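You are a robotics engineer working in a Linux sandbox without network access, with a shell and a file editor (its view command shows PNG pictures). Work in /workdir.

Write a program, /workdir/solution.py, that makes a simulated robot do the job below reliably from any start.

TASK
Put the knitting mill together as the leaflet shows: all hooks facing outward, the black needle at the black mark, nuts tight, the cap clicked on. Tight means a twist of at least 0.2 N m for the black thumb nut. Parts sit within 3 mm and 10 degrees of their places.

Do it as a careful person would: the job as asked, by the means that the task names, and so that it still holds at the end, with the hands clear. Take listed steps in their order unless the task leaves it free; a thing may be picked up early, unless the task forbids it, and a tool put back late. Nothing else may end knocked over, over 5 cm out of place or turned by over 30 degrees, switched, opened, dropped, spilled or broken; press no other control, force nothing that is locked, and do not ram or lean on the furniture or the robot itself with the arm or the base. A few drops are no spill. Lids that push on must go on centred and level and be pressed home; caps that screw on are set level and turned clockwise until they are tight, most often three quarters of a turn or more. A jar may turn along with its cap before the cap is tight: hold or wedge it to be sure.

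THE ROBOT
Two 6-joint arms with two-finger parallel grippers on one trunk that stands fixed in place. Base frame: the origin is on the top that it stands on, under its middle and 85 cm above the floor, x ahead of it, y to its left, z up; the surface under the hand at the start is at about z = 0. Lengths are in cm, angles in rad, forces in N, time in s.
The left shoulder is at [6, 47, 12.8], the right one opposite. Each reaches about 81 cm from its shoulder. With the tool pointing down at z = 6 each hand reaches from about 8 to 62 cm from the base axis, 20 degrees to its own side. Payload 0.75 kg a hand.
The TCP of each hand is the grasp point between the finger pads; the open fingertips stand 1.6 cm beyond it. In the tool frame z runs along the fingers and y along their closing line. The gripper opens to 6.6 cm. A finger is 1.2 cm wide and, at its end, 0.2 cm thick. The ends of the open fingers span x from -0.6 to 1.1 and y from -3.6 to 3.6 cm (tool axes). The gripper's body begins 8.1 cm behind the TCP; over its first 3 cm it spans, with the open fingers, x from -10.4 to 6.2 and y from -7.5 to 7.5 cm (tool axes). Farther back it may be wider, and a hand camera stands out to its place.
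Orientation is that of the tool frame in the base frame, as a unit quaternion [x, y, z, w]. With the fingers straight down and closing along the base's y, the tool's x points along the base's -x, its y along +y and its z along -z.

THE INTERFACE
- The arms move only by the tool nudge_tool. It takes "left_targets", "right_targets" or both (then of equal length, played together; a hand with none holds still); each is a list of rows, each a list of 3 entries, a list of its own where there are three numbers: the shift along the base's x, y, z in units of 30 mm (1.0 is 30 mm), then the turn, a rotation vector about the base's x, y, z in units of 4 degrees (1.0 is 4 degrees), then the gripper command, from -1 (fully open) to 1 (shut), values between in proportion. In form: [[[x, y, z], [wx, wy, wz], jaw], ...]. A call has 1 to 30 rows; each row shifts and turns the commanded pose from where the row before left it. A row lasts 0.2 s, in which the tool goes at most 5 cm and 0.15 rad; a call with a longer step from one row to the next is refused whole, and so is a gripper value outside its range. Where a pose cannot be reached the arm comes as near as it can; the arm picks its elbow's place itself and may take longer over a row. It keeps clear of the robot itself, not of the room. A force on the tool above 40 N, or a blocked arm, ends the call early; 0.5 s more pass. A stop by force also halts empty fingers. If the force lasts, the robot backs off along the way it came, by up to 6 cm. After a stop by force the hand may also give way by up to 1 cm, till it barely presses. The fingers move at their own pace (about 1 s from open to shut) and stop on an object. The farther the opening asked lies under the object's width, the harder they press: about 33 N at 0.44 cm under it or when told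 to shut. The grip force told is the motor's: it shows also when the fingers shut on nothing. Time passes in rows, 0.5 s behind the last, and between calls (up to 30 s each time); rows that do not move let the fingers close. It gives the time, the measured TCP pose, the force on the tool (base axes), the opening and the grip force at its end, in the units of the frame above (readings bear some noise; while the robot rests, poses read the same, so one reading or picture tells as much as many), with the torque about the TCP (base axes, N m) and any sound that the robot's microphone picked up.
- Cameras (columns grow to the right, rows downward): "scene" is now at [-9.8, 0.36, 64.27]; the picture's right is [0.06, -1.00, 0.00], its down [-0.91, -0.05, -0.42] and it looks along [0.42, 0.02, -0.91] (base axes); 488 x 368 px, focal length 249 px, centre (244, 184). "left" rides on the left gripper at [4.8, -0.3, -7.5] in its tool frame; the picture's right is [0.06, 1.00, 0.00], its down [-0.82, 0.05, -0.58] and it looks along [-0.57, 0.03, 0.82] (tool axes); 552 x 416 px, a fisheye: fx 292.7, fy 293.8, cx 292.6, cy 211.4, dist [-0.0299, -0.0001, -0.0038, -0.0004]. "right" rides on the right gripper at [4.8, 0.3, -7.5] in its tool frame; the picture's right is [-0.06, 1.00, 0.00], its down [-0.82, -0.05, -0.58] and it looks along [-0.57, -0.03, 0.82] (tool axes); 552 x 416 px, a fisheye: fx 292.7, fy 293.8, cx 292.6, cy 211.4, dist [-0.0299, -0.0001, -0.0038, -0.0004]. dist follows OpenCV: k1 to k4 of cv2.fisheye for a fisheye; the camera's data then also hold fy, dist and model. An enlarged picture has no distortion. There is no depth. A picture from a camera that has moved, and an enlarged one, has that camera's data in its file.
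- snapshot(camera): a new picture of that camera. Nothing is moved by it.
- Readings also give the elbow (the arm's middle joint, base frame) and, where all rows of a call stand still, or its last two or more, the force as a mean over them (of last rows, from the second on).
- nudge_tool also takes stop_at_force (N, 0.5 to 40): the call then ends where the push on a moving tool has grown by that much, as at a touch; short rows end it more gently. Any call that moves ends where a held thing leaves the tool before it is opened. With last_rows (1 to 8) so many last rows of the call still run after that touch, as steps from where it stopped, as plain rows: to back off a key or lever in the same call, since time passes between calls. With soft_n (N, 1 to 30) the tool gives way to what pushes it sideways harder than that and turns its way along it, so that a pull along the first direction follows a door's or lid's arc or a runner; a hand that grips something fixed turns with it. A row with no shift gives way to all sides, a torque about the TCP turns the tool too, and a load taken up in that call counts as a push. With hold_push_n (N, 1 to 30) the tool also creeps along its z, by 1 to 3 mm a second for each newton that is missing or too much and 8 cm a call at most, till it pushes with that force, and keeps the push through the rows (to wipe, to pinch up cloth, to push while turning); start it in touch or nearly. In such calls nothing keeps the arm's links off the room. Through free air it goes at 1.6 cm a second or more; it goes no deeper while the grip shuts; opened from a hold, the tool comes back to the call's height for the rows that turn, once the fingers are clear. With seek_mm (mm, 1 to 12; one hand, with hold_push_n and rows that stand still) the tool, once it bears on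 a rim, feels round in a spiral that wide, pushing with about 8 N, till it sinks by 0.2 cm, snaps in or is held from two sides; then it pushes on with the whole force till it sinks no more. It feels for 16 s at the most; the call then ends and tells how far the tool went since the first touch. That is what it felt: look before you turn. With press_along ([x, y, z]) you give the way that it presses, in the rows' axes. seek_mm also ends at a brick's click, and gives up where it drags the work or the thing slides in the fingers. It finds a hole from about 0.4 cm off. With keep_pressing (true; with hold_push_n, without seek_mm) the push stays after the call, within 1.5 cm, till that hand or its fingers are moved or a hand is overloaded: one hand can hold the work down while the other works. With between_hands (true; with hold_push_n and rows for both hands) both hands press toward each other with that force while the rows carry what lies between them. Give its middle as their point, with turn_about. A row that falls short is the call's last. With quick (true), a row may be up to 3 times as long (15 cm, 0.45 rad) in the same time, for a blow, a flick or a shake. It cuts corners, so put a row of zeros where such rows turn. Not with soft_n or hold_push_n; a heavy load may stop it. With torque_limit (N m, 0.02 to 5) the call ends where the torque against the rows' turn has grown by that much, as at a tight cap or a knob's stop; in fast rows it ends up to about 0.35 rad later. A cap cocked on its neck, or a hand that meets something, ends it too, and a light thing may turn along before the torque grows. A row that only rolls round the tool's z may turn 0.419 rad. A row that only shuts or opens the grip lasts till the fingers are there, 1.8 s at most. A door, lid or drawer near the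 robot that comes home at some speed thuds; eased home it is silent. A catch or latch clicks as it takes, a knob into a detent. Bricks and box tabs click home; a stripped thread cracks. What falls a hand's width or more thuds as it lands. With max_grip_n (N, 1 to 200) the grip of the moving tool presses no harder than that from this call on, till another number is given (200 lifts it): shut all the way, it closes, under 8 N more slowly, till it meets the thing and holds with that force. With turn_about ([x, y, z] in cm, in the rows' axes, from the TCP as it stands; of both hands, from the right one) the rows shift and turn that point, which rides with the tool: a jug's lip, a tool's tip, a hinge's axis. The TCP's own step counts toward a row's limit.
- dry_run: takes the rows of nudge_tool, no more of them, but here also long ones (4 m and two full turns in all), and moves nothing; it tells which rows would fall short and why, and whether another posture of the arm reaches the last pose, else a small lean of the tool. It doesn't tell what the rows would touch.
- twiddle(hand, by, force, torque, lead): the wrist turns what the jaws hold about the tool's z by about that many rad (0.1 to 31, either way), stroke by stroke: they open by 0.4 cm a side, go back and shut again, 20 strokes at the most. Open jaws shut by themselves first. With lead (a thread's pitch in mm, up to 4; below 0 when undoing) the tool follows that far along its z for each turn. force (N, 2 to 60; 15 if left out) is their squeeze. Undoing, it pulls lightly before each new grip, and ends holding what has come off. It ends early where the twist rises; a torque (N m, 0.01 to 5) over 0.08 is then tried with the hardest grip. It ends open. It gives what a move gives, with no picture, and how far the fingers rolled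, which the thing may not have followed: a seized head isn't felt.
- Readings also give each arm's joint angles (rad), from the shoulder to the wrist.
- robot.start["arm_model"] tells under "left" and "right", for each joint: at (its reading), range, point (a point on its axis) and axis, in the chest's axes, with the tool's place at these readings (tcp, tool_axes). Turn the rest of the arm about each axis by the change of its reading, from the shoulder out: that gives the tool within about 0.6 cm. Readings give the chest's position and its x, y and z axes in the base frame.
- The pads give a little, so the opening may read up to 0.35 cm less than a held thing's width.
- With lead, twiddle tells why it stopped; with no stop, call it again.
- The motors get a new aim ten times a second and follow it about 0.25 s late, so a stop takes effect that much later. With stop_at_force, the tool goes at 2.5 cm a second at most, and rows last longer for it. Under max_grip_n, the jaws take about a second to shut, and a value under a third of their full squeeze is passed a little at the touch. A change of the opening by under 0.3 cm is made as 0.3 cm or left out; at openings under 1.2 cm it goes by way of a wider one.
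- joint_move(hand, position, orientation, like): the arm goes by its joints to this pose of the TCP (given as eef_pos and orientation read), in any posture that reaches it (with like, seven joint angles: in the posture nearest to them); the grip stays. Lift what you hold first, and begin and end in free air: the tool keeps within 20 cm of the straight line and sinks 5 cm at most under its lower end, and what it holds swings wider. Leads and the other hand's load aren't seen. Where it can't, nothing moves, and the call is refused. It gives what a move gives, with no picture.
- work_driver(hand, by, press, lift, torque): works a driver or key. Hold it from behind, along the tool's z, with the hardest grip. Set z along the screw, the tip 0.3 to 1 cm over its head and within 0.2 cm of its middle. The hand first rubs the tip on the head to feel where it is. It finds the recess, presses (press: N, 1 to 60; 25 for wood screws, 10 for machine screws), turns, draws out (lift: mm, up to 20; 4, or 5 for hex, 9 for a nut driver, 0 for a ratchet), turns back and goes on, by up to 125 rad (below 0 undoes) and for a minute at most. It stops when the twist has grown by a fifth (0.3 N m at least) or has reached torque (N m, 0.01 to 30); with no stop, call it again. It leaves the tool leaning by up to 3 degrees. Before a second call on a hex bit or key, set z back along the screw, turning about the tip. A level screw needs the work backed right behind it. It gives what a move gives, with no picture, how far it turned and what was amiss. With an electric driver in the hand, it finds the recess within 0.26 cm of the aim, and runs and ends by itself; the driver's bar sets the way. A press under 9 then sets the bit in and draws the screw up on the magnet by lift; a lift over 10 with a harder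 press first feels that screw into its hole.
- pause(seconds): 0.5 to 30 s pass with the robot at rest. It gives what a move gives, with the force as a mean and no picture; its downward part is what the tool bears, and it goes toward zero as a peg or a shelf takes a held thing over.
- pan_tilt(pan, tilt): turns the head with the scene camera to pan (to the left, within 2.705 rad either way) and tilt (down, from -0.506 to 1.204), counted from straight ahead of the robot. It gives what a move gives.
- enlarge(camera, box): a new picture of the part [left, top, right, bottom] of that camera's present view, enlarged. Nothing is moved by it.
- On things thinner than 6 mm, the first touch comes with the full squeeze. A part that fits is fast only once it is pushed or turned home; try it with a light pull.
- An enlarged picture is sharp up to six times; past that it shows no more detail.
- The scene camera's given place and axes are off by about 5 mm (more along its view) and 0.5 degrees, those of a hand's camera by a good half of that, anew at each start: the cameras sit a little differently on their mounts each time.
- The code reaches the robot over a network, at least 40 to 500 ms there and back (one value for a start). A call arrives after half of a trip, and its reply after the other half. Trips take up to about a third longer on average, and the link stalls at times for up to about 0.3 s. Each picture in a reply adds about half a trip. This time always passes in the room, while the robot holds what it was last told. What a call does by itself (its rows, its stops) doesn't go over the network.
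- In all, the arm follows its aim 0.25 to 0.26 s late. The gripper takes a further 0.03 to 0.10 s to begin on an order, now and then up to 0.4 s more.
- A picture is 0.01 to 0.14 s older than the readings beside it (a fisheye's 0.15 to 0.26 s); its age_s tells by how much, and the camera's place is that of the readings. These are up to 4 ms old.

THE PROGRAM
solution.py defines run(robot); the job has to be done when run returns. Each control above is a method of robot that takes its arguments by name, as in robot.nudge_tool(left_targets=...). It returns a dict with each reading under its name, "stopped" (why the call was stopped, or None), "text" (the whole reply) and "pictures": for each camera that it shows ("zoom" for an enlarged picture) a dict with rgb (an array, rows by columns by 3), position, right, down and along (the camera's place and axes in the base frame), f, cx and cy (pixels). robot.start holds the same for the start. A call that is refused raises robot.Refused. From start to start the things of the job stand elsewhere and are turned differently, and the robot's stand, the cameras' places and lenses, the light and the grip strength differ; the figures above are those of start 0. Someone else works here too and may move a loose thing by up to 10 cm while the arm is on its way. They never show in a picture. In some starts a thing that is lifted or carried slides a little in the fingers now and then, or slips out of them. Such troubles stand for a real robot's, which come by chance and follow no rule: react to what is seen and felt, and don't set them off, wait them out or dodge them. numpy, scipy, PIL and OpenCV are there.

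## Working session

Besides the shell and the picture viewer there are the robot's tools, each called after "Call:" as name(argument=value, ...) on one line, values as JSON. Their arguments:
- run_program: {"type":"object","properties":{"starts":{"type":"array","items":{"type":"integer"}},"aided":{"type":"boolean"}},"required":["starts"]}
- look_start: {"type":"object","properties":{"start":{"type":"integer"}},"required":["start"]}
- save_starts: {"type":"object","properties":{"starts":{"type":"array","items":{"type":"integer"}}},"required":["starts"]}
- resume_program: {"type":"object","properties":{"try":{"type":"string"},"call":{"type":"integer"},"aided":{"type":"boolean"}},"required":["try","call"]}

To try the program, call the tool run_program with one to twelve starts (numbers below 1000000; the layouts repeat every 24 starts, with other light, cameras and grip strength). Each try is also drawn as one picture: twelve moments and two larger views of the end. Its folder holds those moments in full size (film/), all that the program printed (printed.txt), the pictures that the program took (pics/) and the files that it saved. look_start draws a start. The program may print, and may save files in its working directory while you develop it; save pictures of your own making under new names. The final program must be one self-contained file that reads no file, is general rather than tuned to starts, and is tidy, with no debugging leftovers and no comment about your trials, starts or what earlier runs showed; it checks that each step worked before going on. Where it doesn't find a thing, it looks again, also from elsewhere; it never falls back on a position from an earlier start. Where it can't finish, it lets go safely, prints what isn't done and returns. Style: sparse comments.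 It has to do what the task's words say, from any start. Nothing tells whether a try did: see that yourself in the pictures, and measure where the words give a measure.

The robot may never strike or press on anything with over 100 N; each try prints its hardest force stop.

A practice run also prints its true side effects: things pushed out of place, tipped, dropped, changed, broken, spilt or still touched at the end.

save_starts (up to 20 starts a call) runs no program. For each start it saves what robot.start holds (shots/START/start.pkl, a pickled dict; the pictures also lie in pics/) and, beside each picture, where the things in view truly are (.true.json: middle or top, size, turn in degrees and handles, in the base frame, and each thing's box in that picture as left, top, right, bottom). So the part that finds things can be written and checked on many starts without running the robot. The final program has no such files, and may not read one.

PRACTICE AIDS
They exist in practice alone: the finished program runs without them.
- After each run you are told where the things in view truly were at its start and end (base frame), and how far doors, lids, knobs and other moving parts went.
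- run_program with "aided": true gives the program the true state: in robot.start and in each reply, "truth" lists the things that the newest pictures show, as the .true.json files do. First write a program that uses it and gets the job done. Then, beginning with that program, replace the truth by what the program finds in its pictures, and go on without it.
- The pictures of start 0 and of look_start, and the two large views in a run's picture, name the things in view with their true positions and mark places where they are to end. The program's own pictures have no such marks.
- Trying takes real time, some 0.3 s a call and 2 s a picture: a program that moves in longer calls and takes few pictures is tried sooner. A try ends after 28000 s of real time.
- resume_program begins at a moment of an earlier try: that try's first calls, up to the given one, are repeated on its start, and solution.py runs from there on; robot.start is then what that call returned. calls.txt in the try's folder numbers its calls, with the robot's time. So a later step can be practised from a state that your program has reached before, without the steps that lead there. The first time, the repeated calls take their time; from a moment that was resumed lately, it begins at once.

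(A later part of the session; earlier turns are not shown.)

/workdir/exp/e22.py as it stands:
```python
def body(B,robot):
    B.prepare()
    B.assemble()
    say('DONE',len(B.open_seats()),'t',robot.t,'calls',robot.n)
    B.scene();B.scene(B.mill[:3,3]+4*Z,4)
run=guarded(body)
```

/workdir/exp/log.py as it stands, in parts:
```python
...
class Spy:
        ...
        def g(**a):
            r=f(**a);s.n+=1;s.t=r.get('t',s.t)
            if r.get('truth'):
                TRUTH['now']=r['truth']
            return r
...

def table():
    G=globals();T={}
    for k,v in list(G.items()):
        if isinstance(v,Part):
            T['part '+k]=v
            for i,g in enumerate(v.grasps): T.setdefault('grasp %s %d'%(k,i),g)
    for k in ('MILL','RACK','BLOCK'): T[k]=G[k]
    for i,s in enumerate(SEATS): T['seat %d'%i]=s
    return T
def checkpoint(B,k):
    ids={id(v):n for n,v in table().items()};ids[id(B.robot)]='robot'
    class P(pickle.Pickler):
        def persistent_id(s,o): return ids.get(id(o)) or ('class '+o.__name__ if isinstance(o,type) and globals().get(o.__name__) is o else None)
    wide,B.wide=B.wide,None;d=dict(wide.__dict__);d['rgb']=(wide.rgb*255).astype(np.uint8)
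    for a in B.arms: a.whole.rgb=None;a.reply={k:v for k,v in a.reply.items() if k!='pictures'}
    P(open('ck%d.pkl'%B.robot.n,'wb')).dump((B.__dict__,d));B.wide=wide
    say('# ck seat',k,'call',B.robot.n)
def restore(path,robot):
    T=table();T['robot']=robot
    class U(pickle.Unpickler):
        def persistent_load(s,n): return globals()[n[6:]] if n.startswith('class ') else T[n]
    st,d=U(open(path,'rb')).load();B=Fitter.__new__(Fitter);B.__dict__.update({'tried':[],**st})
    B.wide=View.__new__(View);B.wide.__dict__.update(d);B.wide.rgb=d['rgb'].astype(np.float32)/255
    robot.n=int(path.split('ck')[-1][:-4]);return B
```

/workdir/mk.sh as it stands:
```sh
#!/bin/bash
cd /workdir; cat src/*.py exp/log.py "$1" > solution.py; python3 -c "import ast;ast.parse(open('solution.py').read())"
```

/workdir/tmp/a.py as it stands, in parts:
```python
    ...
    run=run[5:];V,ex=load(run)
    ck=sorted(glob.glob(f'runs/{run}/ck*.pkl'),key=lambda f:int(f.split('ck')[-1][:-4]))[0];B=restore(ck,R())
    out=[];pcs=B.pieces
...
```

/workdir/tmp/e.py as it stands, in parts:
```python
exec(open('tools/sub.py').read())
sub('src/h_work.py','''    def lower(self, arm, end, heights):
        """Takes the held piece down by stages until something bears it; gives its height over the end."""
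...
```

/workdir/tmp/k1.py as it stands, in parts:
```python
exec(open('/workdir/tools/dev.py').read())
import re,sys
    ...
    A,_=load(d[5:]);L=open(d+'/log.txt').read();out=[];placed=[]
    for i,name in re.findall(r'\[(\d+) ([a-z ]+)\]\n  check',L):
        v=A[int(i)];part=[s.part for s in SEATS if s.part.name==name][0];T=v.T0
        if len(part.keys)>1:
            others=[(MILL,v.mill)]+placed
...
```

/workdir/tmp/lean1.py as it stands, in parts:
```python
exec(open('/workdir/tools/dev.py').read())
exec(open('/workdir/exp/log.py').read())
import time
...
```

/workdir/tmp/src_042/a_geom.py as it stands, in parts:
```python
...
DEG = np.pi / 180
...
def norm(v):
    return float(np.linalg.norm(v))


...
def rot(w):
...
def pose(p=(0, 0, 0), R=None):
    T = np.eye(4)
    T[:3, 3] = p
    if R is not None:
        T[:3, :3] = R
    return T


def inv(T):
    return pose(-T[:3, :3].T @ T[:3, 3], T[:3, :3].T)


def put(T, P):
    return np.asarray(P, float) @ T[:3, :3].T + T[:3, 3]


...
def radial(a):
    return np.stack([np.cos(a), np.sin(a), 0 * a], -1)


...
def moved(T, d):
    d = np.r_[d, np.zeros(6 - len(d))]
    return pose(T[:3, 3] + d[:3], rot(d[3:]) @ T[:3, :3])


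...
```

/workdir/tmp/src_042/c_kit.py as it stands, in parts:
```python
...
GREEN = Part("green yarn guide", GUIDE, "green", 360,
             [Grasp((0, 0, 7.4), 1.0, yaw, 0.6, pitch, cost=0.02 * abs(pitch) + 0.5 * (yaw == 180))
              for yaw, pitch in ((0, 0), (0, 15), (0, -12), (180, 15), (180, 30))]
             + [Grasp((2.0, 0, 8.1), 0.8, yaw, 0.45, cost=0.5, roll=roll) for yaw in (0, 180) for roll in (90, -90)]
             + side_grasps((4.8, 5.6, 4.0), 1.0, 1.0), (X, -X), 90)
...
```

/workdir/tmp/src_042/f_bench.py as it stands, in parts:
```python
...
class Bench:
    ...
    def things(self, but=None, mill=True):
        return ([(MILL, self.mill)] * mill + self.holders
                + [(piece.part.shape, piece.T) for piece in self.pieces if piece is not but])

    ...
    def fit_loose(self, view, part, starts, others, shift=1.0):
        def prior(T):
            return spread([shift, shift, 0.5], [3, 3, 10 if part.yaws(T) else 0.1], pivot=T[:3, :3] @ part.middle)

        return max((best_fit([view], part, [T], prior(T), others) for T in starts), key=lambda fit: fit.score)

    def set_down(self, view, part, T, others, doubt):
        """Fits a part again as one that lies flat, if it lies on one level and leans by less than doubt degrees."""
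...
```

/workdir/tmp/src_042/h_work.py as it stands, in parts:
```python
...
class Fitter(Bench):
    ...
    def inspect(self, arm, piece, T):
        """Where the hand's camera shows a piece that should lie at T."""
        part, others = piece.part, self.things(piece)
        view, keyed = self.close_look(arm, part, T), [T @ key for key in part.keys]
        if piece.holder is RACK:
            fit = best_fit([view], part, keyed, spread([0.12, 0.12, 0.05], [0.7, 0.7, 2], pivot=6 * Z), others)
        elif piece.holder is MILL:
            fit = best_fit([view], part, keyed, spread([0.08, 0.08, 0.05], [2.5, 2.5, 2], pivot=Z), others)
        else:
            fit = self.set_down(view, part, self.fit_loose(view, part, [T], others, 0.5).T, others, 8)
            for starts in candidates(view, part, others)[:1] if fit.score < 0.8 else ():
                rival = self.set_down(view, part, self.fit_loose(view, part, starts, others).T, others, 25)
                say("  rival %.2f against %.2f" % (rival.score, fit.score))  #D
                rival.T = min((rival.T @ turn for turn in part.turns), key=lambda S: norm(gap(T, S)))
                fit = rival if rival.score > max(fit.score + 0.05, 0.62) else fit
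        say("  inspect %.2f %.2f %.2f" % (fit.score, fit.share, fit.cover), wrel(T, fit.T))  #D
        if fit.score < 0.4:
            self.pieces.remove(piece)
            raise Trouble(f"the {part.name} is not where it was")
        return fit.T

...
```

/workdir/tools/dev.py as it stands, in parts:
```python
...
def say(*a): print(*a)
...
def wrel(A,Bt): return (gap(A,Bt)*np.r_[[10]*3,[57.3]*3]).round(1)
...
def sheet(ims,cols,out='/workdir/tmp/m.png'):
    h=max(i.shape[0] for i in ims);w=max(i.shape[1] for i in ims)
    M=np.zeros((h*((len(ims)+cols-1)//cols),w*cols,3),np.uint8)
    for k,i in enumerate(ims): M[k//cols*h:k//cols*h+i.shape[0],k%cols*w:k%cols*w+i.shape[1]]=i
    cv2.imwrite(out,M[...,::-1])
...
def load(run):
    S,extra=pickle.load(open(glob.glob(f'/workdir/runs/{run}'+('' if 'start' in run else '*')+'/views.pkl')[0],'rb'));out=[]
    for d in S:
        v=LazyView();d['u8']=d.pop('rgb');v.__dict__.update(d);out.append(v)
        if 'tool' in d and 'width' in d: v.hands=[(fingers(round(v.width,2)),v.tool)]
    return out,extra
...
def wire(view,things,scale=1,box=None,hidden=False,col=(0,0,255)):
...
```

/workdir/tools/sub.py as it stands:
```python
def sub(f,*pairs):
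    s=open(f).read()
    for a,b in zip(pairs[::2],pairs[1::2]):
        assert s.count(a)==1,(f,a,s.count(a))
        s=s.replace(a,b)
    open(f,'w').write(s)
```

```bash
cd /workdir && for s in 5 29 25 1; do echo "--- $s"; grep -E '^==|^!!|inspect|width|in hand|check|wiggle|landmark [0-9]|DONE|at grasp' runs/042_start$s/log.txt | cut -c1-190; done
```

```text
--- 5
== 19 green yarn guide left cost 9.66 t 107.4 call 49 staged yaw/lean [(176, 23), (-145, 70)]
  inspect 0.97 0.83 1.00 [-0.5 -0.4 -1.6 -6.6  2.5  0.1]
  at grasp [ 0.5 -0.2  0.   0.1 -0.3  0.2]
  width 0.9 [ 0.5 -0.1 -0.5  0.1 -0.3  0.1]
  in hand 0.96 0.84 [-0.3  2.7 -3.3  0.4 -0.1  0. ] slid 0.96 [-0.3  2.6 -3.3 -0.1 -0.1  0. ] width 0.88
   landmark 2.71 [0.  0.2 0. ]
== 19 green yarn guide left cost 1.75 t 176.5 call 72  yaw/lean [(-55, 15), (35, 15)]
  inspect 0.84 0.54 0.93 [-1.1  0.7 -1.8  0.4  0.6 -0.4]
  at grasp [ 0.6  0.3 -0.5  0.2  0.   0.1]
  width 0.88 [ 0.5  0.2 -1.   0.1  0.2  0.1]
  in hand 0.77 0.53 [-1.4 -0.2 -0.   0.1  1.   0.2] slid 0.77 [-1.4 -0.2 -0.   0.1  1.   0.2] width 0.88
   landmark 2.38 [0.  0.4 0. ]
  check 0.78 0.49 0.87 [ 0.4 -1.9 -1.5 -0.4 -0.2 -0. ] margin [np.float64(0.38), np.float64(0.31), np.float64(0.34)]
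DONE 0 t 227.6 calls 112
--- 29
== 19 green yarn guide left cost 7.76 t 119.0 call 49 staged yaw/lean [(179, 20), (-144, 70)]
  inspect 0.97 0.86 1.00 [ 0.   0.5 -1.4  2.7  0.6 -0.1]
  at grasp [-0.4  0.5 -0.2  0.3  0.1  0.2]
  width 0.88 [-0.4  0.6 -0.2  0.3  0.1  0.2]
  in hand 0.94 0.82 [-0.3 -0.4  0.3 -0.6 -0.   0. ] slid 0.94 [-0.3 -1.   0.5 -1.4 -0.1  0. ] width 0.88
   landmark 3.15 [0. 0. 0.]
== 19 green yarn guide left cost 1.70 t 191.8 call 70  yaw/lean [(-54, 15), (36, 15)]
  inspect 0.83 0.55 0.91 [-1.3  0.9 -1.2 -0.4 -0.  -0.4]
  at grasp [-0.2  0.6 -0.3 -0.1 -0.2  0.1]
  width 0.88 [ 0.2  0.9 -1.5 -0.1  0.1  0.1]
  in hand 0.82 0.59 [-0.5 -0.2 -0.2  0.   0.3 -0.1] slid 0.82 [-0.5 -0.2 -0.2  0.1  0.3 -0.1] width 0.88
   landmark 2.89 [0.2 0.4 0. ]
  check 0.74 0.37 0.91 [-0.3 -1.1 -0.1  1.3 -1.6  0.1] margin [np.float64(0.36), np.float64(0.3), np.float64(0.32)]
DONE 0 t 250.1 calls 110
--- 25
== 19 green yarn guide left cost 4.09 t 107.3 call 49 staged yaw/lean [(58, 27), (35, 60)]
  inspect 0.70 0.37 0.86 [  0.5  -3.3  -1.6 -10.6  -7.8   2.8]
== 19 green yarn guide left cost 3.62 t 116.7 call 51 staged yaw/lean [(68, 32), (35, 50)]
  inspect 0.79 0.52 0.91 [  1.3   2.9   8.    2.1 -12.2   0.8]
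== 19 green yarn guide left cost 4.99 t 123.8 call 53 staged yaw/lean [(72, 34), (35, 60)]
  inspect 0.81 0.50 0.91 [-2.3  0.1  4.  -3.9 -9.6  0.2]
== 19 green yarn guide left cost 7.74 t 129.3 call 55 staged yaw/lean [(78, 40), (35, 60)]
  inspect 0.84 0.58 0.95 [-0.8  1.2 -0.  -3.5 -6.6 -0. ]
  at grasp [ 0.1  0.4 -1.1  0.3 -0.2  0.1]
  width 0.0 [ 0.1  0.2 -1.6 -0.1 -0.2  0.3]
!! the green yarn guide was missed t 167.7 call 61 [[], []]
== 19 green yarn guide left cost 4.21 t 180.1 call 78 staged yaw/lean [(60, 29), (35, 60)]
  inspect 0.91 0.64 0.96 [ 4.4  1.4 -8.9 12.9 20.6  0.5]
== 19 green yarn guide left cost 7.76 t 198.8 call 80 staged yaw/lean [(47, 40), (35, 60)]
  inspect 0.98 0.85 0.98 [-0.3 -0.7  0.2 -0.7 -0.8  0. ]
  at grasp [ 0.3  0.1  0.3  0.3 -0.1 -0.1]
  width 1.1 [ 0.1  0.1  0.1  0.3 -0.1 -0.1]
  in hand 0.40 0.24 [ 0.6  0.4  0.4  0.5 -0.7 -0.7] slid 0.40 [ 0.6  0.4  0.5  0.6 -0.7 -0.7] width 0.9
   landmark 2.34 [-0.2  0.   0. ]
== 19 green yarn guide left cost 1.62 t 258.9 call 99  yaw/lean [(-145, 40), (-55, 40)]
  inspect 0.92 0.68 0.92 [ -0.3  -1.3  -0.1  -4.    0.8 -89.7]
== 19 green yarn guide left cost 1.08 t 271.1 call 102  yaw/lean [(35, 4), (-145, 0)]
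  inspect 0.68 0.39 0.79 [-0.4 -0.7 -1.3  0.1 -1.  -0.1]
  at grasp [-0.8  0.1  0.5  0.   0.1  0.2]
  width 0.9 [-1.5 -0.2 -1.   0.1  0.4  0.2]
  in hand 0.81 0.65 [ 1.5  0.9 -1.   0.5 -1.3  0.2] slid 0.81 [ 1.5  0.9 -1.   0.5 -1.3  0.2] width 0.88
   landmark 2.79 [-0.4  0.   0. ]
  check 0.86 0.57 0.93 [ 0.1 -0.3 -3.   1.4 -1.4  0. ] margin [np.float64(0.36), np.float64(0.38), np.float64(0.36)]
DONE 0 t 330.2 calls 142
--- 1
== 19 green yarn guide left cost 4.14 t 99.9 call 49 staged yaw/lean [(57, 26), (35, 60)]
  inspect 0.71 0.39 0.86 [ 1.  -3.2 -1.  -9.6 -8.7  3.7]
== 19 green yarn guide left cost 3.82 t 109.5 call 51 staged yaw/lean [(68, 32), (35, 50)]
  inspect 0.73 0.53 0.87 [  0.8   2.2  10.5   3.9 -10.7   0.6]
== 19 green yarn guide left cost 4.94 t 116.2 call 53 staged yaw/lean [(71, 34), (35, 60)]
  inspect 0.77 0.55 0.89 [-1.7 -0.2  2.4 -3.6 -6.8  0. ]
  at grasp [-0.1 -0.4  0.9 -0.   0.1 -0.1]
  width 0.0 [-0.1 -0.1  0.3  0.   0.  -0. ]
!! the green yarn guide was missed t 127.5 call 59 [[], []]
== 19 green yarn guide left cost 4.27 t 139.1 call 76 staged yaw/lean [(59, 28), (35, 60)]
  inspect 0.94 0.71 0.94 [ 4.5  1.3 -7.6 13.8 20.6  0.6]
== 19 green yarn guide left cost 7.87 t 156.0 call 78 staged yaw/lean [(47, 40), (35, 60)]
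  inspect 0.93 0.69 0.97 [ 0.1 -1.   0.6 -1.2 -2.8 -0.1]
  at grasp [ 1.  -0.9  1.  -0.3 -0.1 -0.1]
  width 0.9 [ 0.9 -1.1  1.1 -0.3 -0.2 -0.2]
  in hand 0.44 0.30 [ 0.1 -0.6  0.1  0.1 -0.1  0.2] slid 0.40 [ 0.6  1.2 -5.  -4.3 -0.3  0.7] width 0.9
   landmark 2.80 [-0.2  0.2  0. ]
== 19 green yarn guide left cost 1.68 t 215.8 call 99  yaw/lean [(-145, 40), (-55, 40)]
  inspect 0.91 0.63 0.96 [  0.6   1.1  -2.2   0.5   0.2 -89.9]
== 19 green yarn guide left cost 1.12 t 228.1 call 102  yaw/lean [(35, 0), (-145, 0)]
  inspect 0.71 0.37 0.87 [ 1.1  1.4 -1.2  1.1 -1.1  0.2]
  at grasp [-0.3  0.4 -0.6  0.3  0.  -0.5]
  width 0.9 [ 0.   0.1 -1.   0.2 -0.1 -0.2]
  in hand 0.79 0.55 [-2.9 -0.4  0.6 -0.5  1.7  0. ] slid 0.79 [-3.  -0.4  0.7 -0.5  1.7  0.1] width 0.9
   landmark 2.83 [-0.4  0.   0. ]
  check 0.88 0.59 0.95 [-1.1 -0.7 -3.6 -0.4  0.8  0.5] margin [np.float64(0.43), np.float64(0.37), np.float64(0.37)]
DONE 0 t 285.5 calls 143
```

```bash
cd /workdir && grep -nE 'green yarn guide|wide\]|spot green' runs/042_start25/log.txt | cut -c1-150; cat > tmp/g4.py <<'P'
exec(open('/workdir/tools/dev.py').read())
A,_=load('042_start25')
ims=[]
for i,v in enumerate(A):
    if v.tag=='green yarn guide':
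        im=wire(v,[(GREEN.shape,v.T0)],1);cv2.putText(im,str(i),(4,16),0,.55,(255,0,0),2);ims.append(cv2.resize(im,(441,333)))
sheet(ims[:9],3)
P
python3 tmp/g4.py
```

```text
19:  spot green yarn guide 0.86 [35.27 14.89  1.47]
28:green yarn guide [ 389.2  180.6   11.8  -24.7 -106.9  110.9]
62:== 19 green yarn guide left cost 4.09 t 107.3 call 49 staged yaw/lean [(58, 27), (35, 60)]
63:   [26 green yarn guide]
67:== 19 green yarn guide left cost 3.62 t 116.7 call 51 staged yaw/lean [(68, 32), (35, 50)]
68:   [27 green yarn guide]
72:== 19 green yarn guide left cost 4.99 t 123.8 call 53 staged yaw/lean [(72, 34), (35, 60)]
73:   [28 green yarn guide]
76:== 19 green yarn guide left cost 7.74 t 129.3 call 55 staged yaw/lean [(78, 40), (35, 60)]
77:   [29 green yarn guide]
83:!! the green yarn guide was missed t 167.7 call 61 [[], []]
105:  spot green yarn guide 0.86 [35.07 14.7   1.6 ]
114:green yarn guide [ 386.4  179.4   15.3  -25.1 -109.7  110.5]
118:== 19 green yarn guide left cost 4.21 t 180.1 call 78 staged yaw/lean [(60, 29), (35, 60)]
119:   [42 green yarn guide]
122:== 19 green yarn guide left cost 7.76 t 198.8 call 80 staged yaw/lean [(47, 40), (35, 60)]
123:   [43 green yarn guide]
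129:   [44 wide]
130:   [45 green yarn guide]
142:== 19 green yarn guide left cost 1.62 t 258.9 call 99  yaw/lean [(-145, 40), (-55, 40)]
143:   [47 green yarn guide]
146:== 19 green yarn guide left cost 1.08 t 271.1 call 102  yaw/lean [(35, 4), (-145, 0)]
147:   [48 green yarn guide]
153:   [49 wide]
154:   [50 green yarn guide]
168:   [52 green yarn guide]
174:  review green yarn guide 0.84 0.90 [-0.9 -0.4 -0.6  1.4 -1.7  0.6]
```

View /workdir/tmp/m.png

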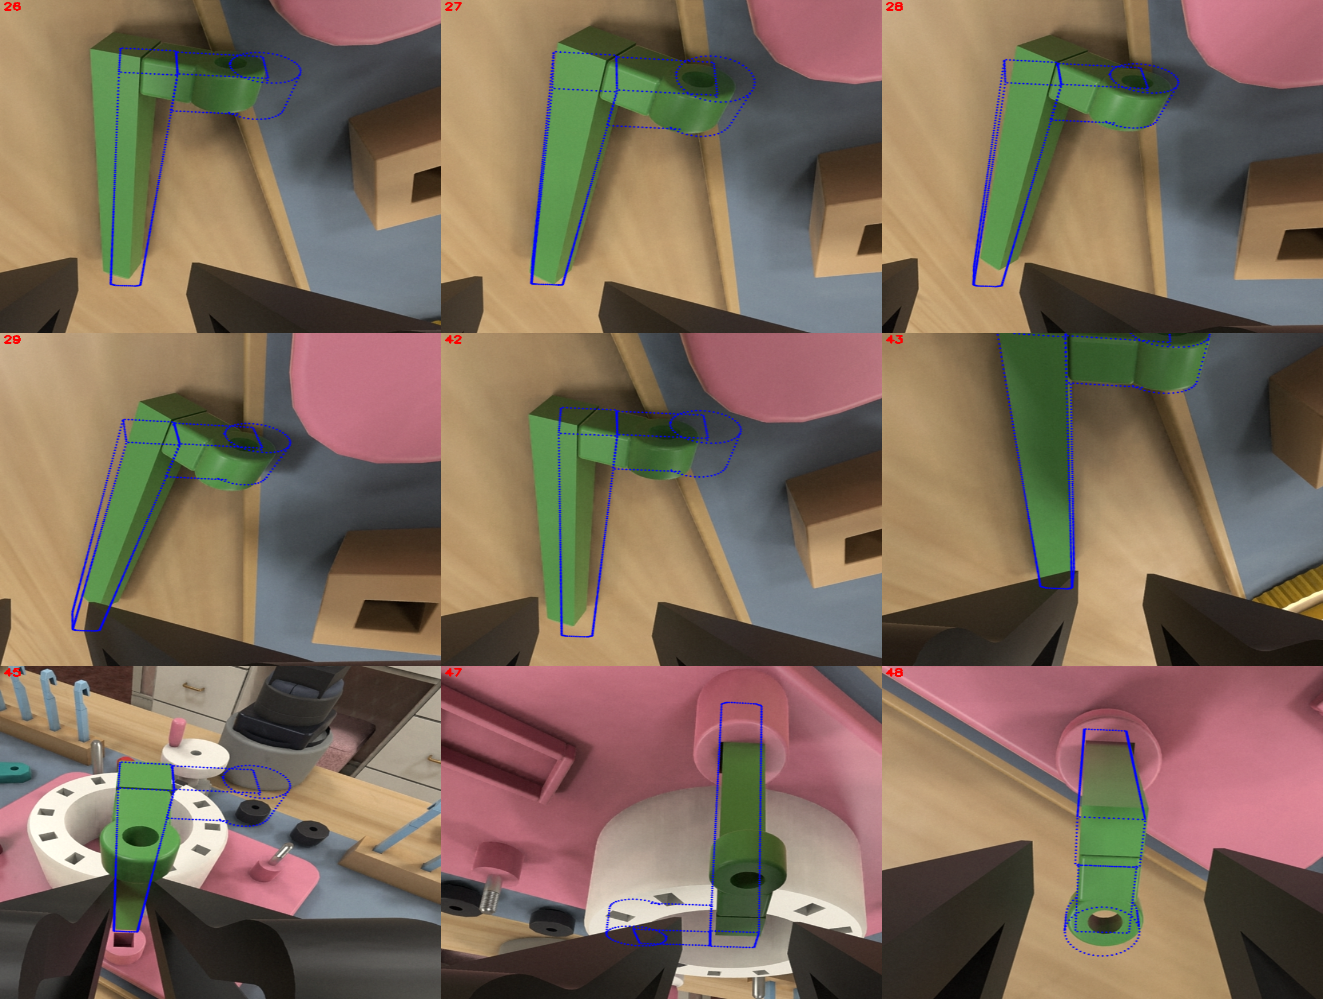

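```bash
cd /workdir && cat > tmp/g5.py <<'P'
exec(open('/workdir/tools/dev.py').read())
exec(open('/workdir/exp/log.py').read().split('def say')[0])
src=open('/workdir/exp/log.py').read();exec(src[src.index('def table'):src.index('def checkpoint')]);exec(src[src.index('def restore'):])
class R: n=0
for run in ('042_start25','042_start1'):
    A,_=load(run)
    ck=sorted(glob.glob(f'runs/{run}/ck*.pkl'),key=lambda f:int(f.split('ck')[-1][:-4]))[0]
    B=restore(ck,R());pc=[p for p in B.pieces if p.part is GREEN][0];others=B.things(pc)
    G=[(i,v) for i,v in enumerate(A) if v.tag=='green yarn guide']
    last=[v for i,v in G if v.T0[2,2]<.5][-2]
    ref=B.fit_loose(last,GREEN,[last.T0],others,.5).T
    print(run,'ref',ref[:3,3],'x axis z',ref[2,:3])
    for i,v in G[:5]:
        T=v.T0;out=[]
        for k in range(4):
            f=B.fit_loose(v,GREEN,[T],others,.5);T=f.T;out.append('%.2f %s'%(f.score,wrel(ref,T)))
        print(i,' | '.join(out))
        starts=[pose(put(v.T0,GREEN.middle))@pose(R=rot(w*DEG))@pose(-put(v.T0,GREEN.middle))@v.T0 for w in [0*X]+[radial(a*DEG)*20 for a in range(0,360,60)]]
        f=B.fit_loose(v,GREEN,starts,others,.5);g=B.fit_loose(v,GREEN,[f.T],others,.5);print('   multi %.2f'%f.score,wrel(ref,f.T),'%.2f'%g.score,wrel(ref,g.T))
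P
python3 tmp/g5.py
```

```text
042_start25 ref [38.41 17.95  0.7 ] x axis z [ 0.41 -0.91  0.03]
26 0.70 [ -1.8  -5.5   5.6 -21.1 -20.5   2.9] | 0.70 [ -0.8  -3.1   3.8 -21.2 -24.3   2.8] | 0.74 [  1.3   1.7  -0.1 -21.8 -29.8   2.7] | 0.76 [  1.3   1.7   0.  -21.9 -30.1   2.7]
   multi 0.91 [ 0.4  1.7 -0.9  3.7  2.1  0.1] 0.91 [ 0.4  1.8 -1.   3.9  2.3  0.1]
27 0.72 [  2.3   3.3   3.3 -22.8 -36.6   1.9] | 0.79 [  2.2   3.8   7.3 -19.5 -37.4   0.9] | 0.81 [  2.1   3.8   8.8 -18.3 -37.6   0.6] | 0.80 [  2.1   3.8   8.8 -18.2 -37.6   0.6]
   multi 0.91 [ 0.6  1.1 -0.7  3.   1.6  0.1] 0.91 [ 0.6  1.1 -0.7  3.1  1.8  0.1]
28 0.77 [  1.5   5.8   8.6 -23.  -47.    0.7] | 0.81 [  1.6   5.8   8.3 -23.3 -47.    0.7] | 0.81 [  1.6   5.8   8.3 -23.3 -47.    0.7] | 0.81 [  1.6   5.8   8.3 -23.3 -47.    0.7]
   multi 0.88 [ 0.3  1.6  0.8  3.3 -0.1  0.4] 0.90 [ 0.2  1.  -0.7  2.8  1.3  0.2]
29 0.80 [  2.    7.9   7.4 -26.5 -53.5   0.8] | 0.84 [  2.1   8.    7.1 -26.8 -53.6   0.8] | 0.84 [  2.1   8.    7.1 -26.8 -53.6   0.8] | 0.84 [  2.1   8.    7.1 -26.8 -53.6   0.8]
   multi 0.93 [ 0.2  1.5  0.4  3.1 -0.2  0.5] 0.94 [ 0.2  0.8 -0.7  3.   1.5  0.2]
42 0.86 [0. 0. 0. 0. 0. 0.] | 0.92 [ 0.6  1.2 -0.6  3.2  1.7  0. ] | 0.92 [ 0.6  1.2 -0.6  3.2  1.8  0. ] | 0.92 [ 0.6  1.2 -0.6  3.2  1.8  0. ]
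   multi 0.92 [ 0.6  1.1 -0.6  3.1  1.7  0. ] 0.92 [ 0.6  1.2 -0.6  3.2  1.8  0. ]
042_start1 ref [38.89 17.2   0.63] x axis z [ 0.46 -0.89  0.  ]
26 0.66 [ -3.1  -8.4   6.7 -24.9 -21.9   3. ] | 0.70 [ -1.4  -4.5   4.3 -24.3 -26.8   2.6] | 0.73 [  0.8   0.3   1.4 -24.6 -32.1   2.3] | 0.75 [  1.3   1.3   3.5 -22.7 -33.1   1.5]
   multi 0.91 [ 0.   0.5 -0.1  1.1  0.1 -0. ] 0.91 [ 0.   0.5 -0.1  1.1  0.2 -0. ]
27 0.71 [  2.1   3.1   7.5 -22.4 -38.1   0.5] | 0.72 [  1.9   3.1   9.7 -20.8 -38.6  -0. ] | 0.73 [  1.9   3.1   9.7 -20.8 -38.5  -0. ] | 0.73 [  1.9   3.1   9.8 -20.7 -38.6  -0.1]
   multi 0.96 [-0.  -0.1  0.1  0.4  0.3 -0.1] 0.96 [-0.  -0.2  0.1  0.5  0.3 -0.1]
28 0.76 [  1.4   4.4   9.7 -24.2 -45.4  -0.1] | 0.77 [  1.4   4.4   9.4 -24.5 -45.4  -0. ] | 0.76 [  1.4   4.4   9.4 -24.4 -45.4  -0. ] | 0.76 [  1.4   4.4   9.4 -24.5 -45.4  -0. ]
   multi 0.92 [-0.3 -0.1  0.1  0.2 -0.4  0. ] 0.91 [-0.3 -0.1  0.2  0.4 -0.1  0. ]
41 0.92 [0. 0. 0. 0. 0. 0.] | 0.95 [ 0.1  0.2 -0.1  0.5  0.3 -0. ] | 0.95 [ 0.1  0.2 -0.1  0.5  0.3 -0. ] | 0.95 [ 0.1  0.2 -0.1  0.5  0.3 -0. ]
   multi 0.92 [0. 0. 0. 0. 0. 0.] 0.95 [ 0.1  0.2 -0.1  0.5  0.3 -0. ]
42 0.93 [ 0.2  0.4 -0.5 -0.8 -2.6 -0.1] | 0.93 [ 0.2  0.4 -0.5 -0.8 -2.6 -0.1] | 0.93 [ 0.2  0.4 -0.5 -0.8 -2.6 -0.1] | 0.93 [ 0.2  0.4 -0.5 -0.8 -2.6 -0.1]
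   multi 0.93 [ 0.2  0.4 -0.5 -0.8 -2.6 -0.1] 0.93 [ 0.2  0.4 -0.5 -0.8 -2.6 -0.1]
```

```bash
cd /workdir && python3 - <<'P'
import glob,re,collections
D=collections.defaultdict(list)
for d in sorted(glob.glob('runs/038_start*')):
    cur=None
    for l in open(d+'/log.txt'):
        if l.startswith('== '): cur=' '.join(l.split()[2:5]).replace(' left','').replace(' right','')
        elif l.startswith('  inspect'): D[cur].append(float(l.split()[1]))
for k,v in D.items(): print(k,len(v),sorted(v)[:8],'med',sorted(v)[len(v)//2])
P
```

```text
yellow gear ring 12 [0.7, 0.75, 0.76, 0.77, 0.77, 0.78, 0.78, 0.8] med 0.78
teal clamp ring 14 [0.68, 0.8, 0.8, 0.82, 0.82, 0.83, 0.84, 0.84] med 0.84
black thumb nut 24 [0.7, 0.71, 0.72, 0.73, 0.74, 0.75, 0.76, 0.77] med 0.8
black needle 12 [0.6, 0.61, 0.67, 0.67, 0.69, 0.7, 0.71, 0.71] med 0.71
blue needle 132 [0.55, 0.56, 0.57, 0.62, 0.64, 0.65, 0.67, 0.67] med 0.78
white crank wheel 12 [0.67, 0.72, 0.72, 0.73, 0.73, 0.74, 0.74, 0.75] med 0.74
red cap 12 [0.71, 0.72, 0.72, 0.72, 0.74, 0.75, 0.76, 0.77] med 0.76
orange row counter 13 [0.82, 0.86, 0.9, 0.92, 0.95, 0.95, 0.96, 0.96] med 0.96
green yarn guide 36 [0.15, 0.46, 0.51, 0.53, 0.56, 0.61, 0.65, 0.68] med 0.81
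```

```bash
cd /workdir && python3 - <<'P'
exec(open('tools/sub.py').read())
sub('src/h_work.py',
'''            fit = self.set_down(view, part, self.fit_loose(view, part, [T], others, 0.5).T, others, 8)
''',
'''            fit = self.fit_loose(view, part, [T], others, 0.5)
            if fit.score < 0.88 and part.radius > 3:
                middle = pose(put(T, part.middle))
                leaning = [moved(middle, np.r_[0, 0, 0, radial(a * DEG) * 20 * DEG]) @ inv(middle) @ T for a in range(0, 360, 60)]
                rival = self.fit_loose(view, part, leaning, others, 0.5)
                say("  leaning %.2f against %.2f" % (rival.score, fit.score))  #D
                fit = rival if rival.score > fit.score + 0.05 else fit
            fit = self.set_down(view, part, fit.T, others, 8)
''')
P
grep -n "def set_down" -A 18 src/f_bench.py | head -5
cat > tmp/g6.py <<'P'
exec(open('/workdir/tools/dev.py').read())
src=open('/workdir/exp/log.py').read();exec(src[src.index('def table'):src.index('def checkpoint')]);exec(src[src.index('def restore'):])
class R: n=0
import time
for run in sys.argv[1:]:
    A,_=load(run);L=open(f'runs/{run}/log.txt').read()
    import re
    ck=sorted(glob.glob(f'runs/{run}/ck*.pkl'),key=lambda f:int(f.split('ck')[-1][:-4]))[0]
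    B=restore(ck,R())
    for i,name in re.findall(r'\[(\d+) ([a-z ]+)\]\n(?:  rival.*\n)?  inspect',L):
        v=A[int(i)];pcs=[p for p in B.pieces if p.part.name==name]
        if not pcs or v.T0[2,3]>2.3 and name.startswith('green') and v.T0[2,2]>.9: continue
        pc=min(pcs,key=lambda p:norm(p.T[:3,3]-v.T0[:3,3]));B.close_look=lambda *a:v
        t=time.time();print(run,i,name);
        try: B.inspect(None,pc,v.T0)
        except Trouble as e: print(e);B.pieces.append(pc)
        print('   %.1fs'%(time.time()-t))
P
python3 tmp/g6.py 042_start25 042_start5 037_start10 036_start16 2>&1 | paste -sd' ' | sed 's/s 0[34]/s\n0/g' | cut -c1-220
```

```text
188:    def set_down(self, view, part, T, others, doubt):
189-        """Fits a part again as one that lies flat, if it lies on one level and leans by less than doubt degrees."""
190-        P = put(T, part.corners)
191-        levels = self.ground(P[P[:, 2] < P[:, 2].min() + 0.45 + 0.1 * part.radius])
192-        rest = max(part.rests, key=lambda rest: rest[2, :3] @ T[2, :3])
042_start25 26 green yarn guide   leaning 0.91 against 0.70   inspect 0.91 0.62 0.98 [ 1.4  0.8 -5.7 15.  19.4  1.2]    0.4s
02_start25 27 green yarn guide   leaning 0.91 against 0.72   inspect 0.91 0.63 0.98 [ 1.1  3.5 -3.9 24.3 27.2 -2.4]    0.4s
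02_start25 28 green yarn guide   leaning 0.88 against 0.77   inspect 0.90 0.60 0.97 [ -0.5   0.5 -11.9  22.   38.8  -0.1]    0.4s
02_start25 29 green yarn guide   leaning 0.93 against 0.80   inspect 0.94 0.69 0.97 [  1.8   0.2 -15.9  26.   48.7   0.3]    0.4s
02_start25 42 green yarn guide   leaning 0.92 against 0.86   inspect 0.92 0.65 0.96 [ 4.4  1.4 -8.9 12.9 20.6  0.5]    0.4s
02_start25 43 green yarn guide   inspect 0.98 0.84 0.98 [-0.3 -0.7  0.2 -0.7 -0.8  0. ]    0.1s
02_start5 26 green yarn guide   inspect 0.97 0.83 1.00 [-0.5 -0.3 -1.6 -6.6  2.5  0.1]    0.1s
07_start10 25 yellow gear ring   leaning 0.79 against 0.79   inspect 0.80 0.46 0.95 [ 2.5  0.9 -2.2 -0.1  0.2 -0. ]    0.5s
07_start10 37 yellow gear ring   leaning 0.72 against 0.73   inspect 0.73 0.47 0.81 [ 3.8  0.9 -5.2  0.3  0.5 -0. ]    0.6s
06_start16 26 yellow gear ring   leaning 0.82 against 0.82   inspect 0.82 0.49 0.98 [-0.5  1.8 -1.7  0.2  0.3 -0. ]    0.4s
06_start16 40 yellow gear ring   leaning 0.81 against 0.81   inspect 0.81 0.51 0.96 [-0.2  0.5 -2.  -0.1  0.5 -0. ]    0.4s
```

```bash
cd /workdir && ./mk.sh exp/e22.py; rm -rf tmp/src_043; cp -r src tmp/src_043; df -h /workdir | tail -1; du -sh runs
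```

```text
/dev/vda        252G  3.2G   79G   4% /
1.7G	runs
```

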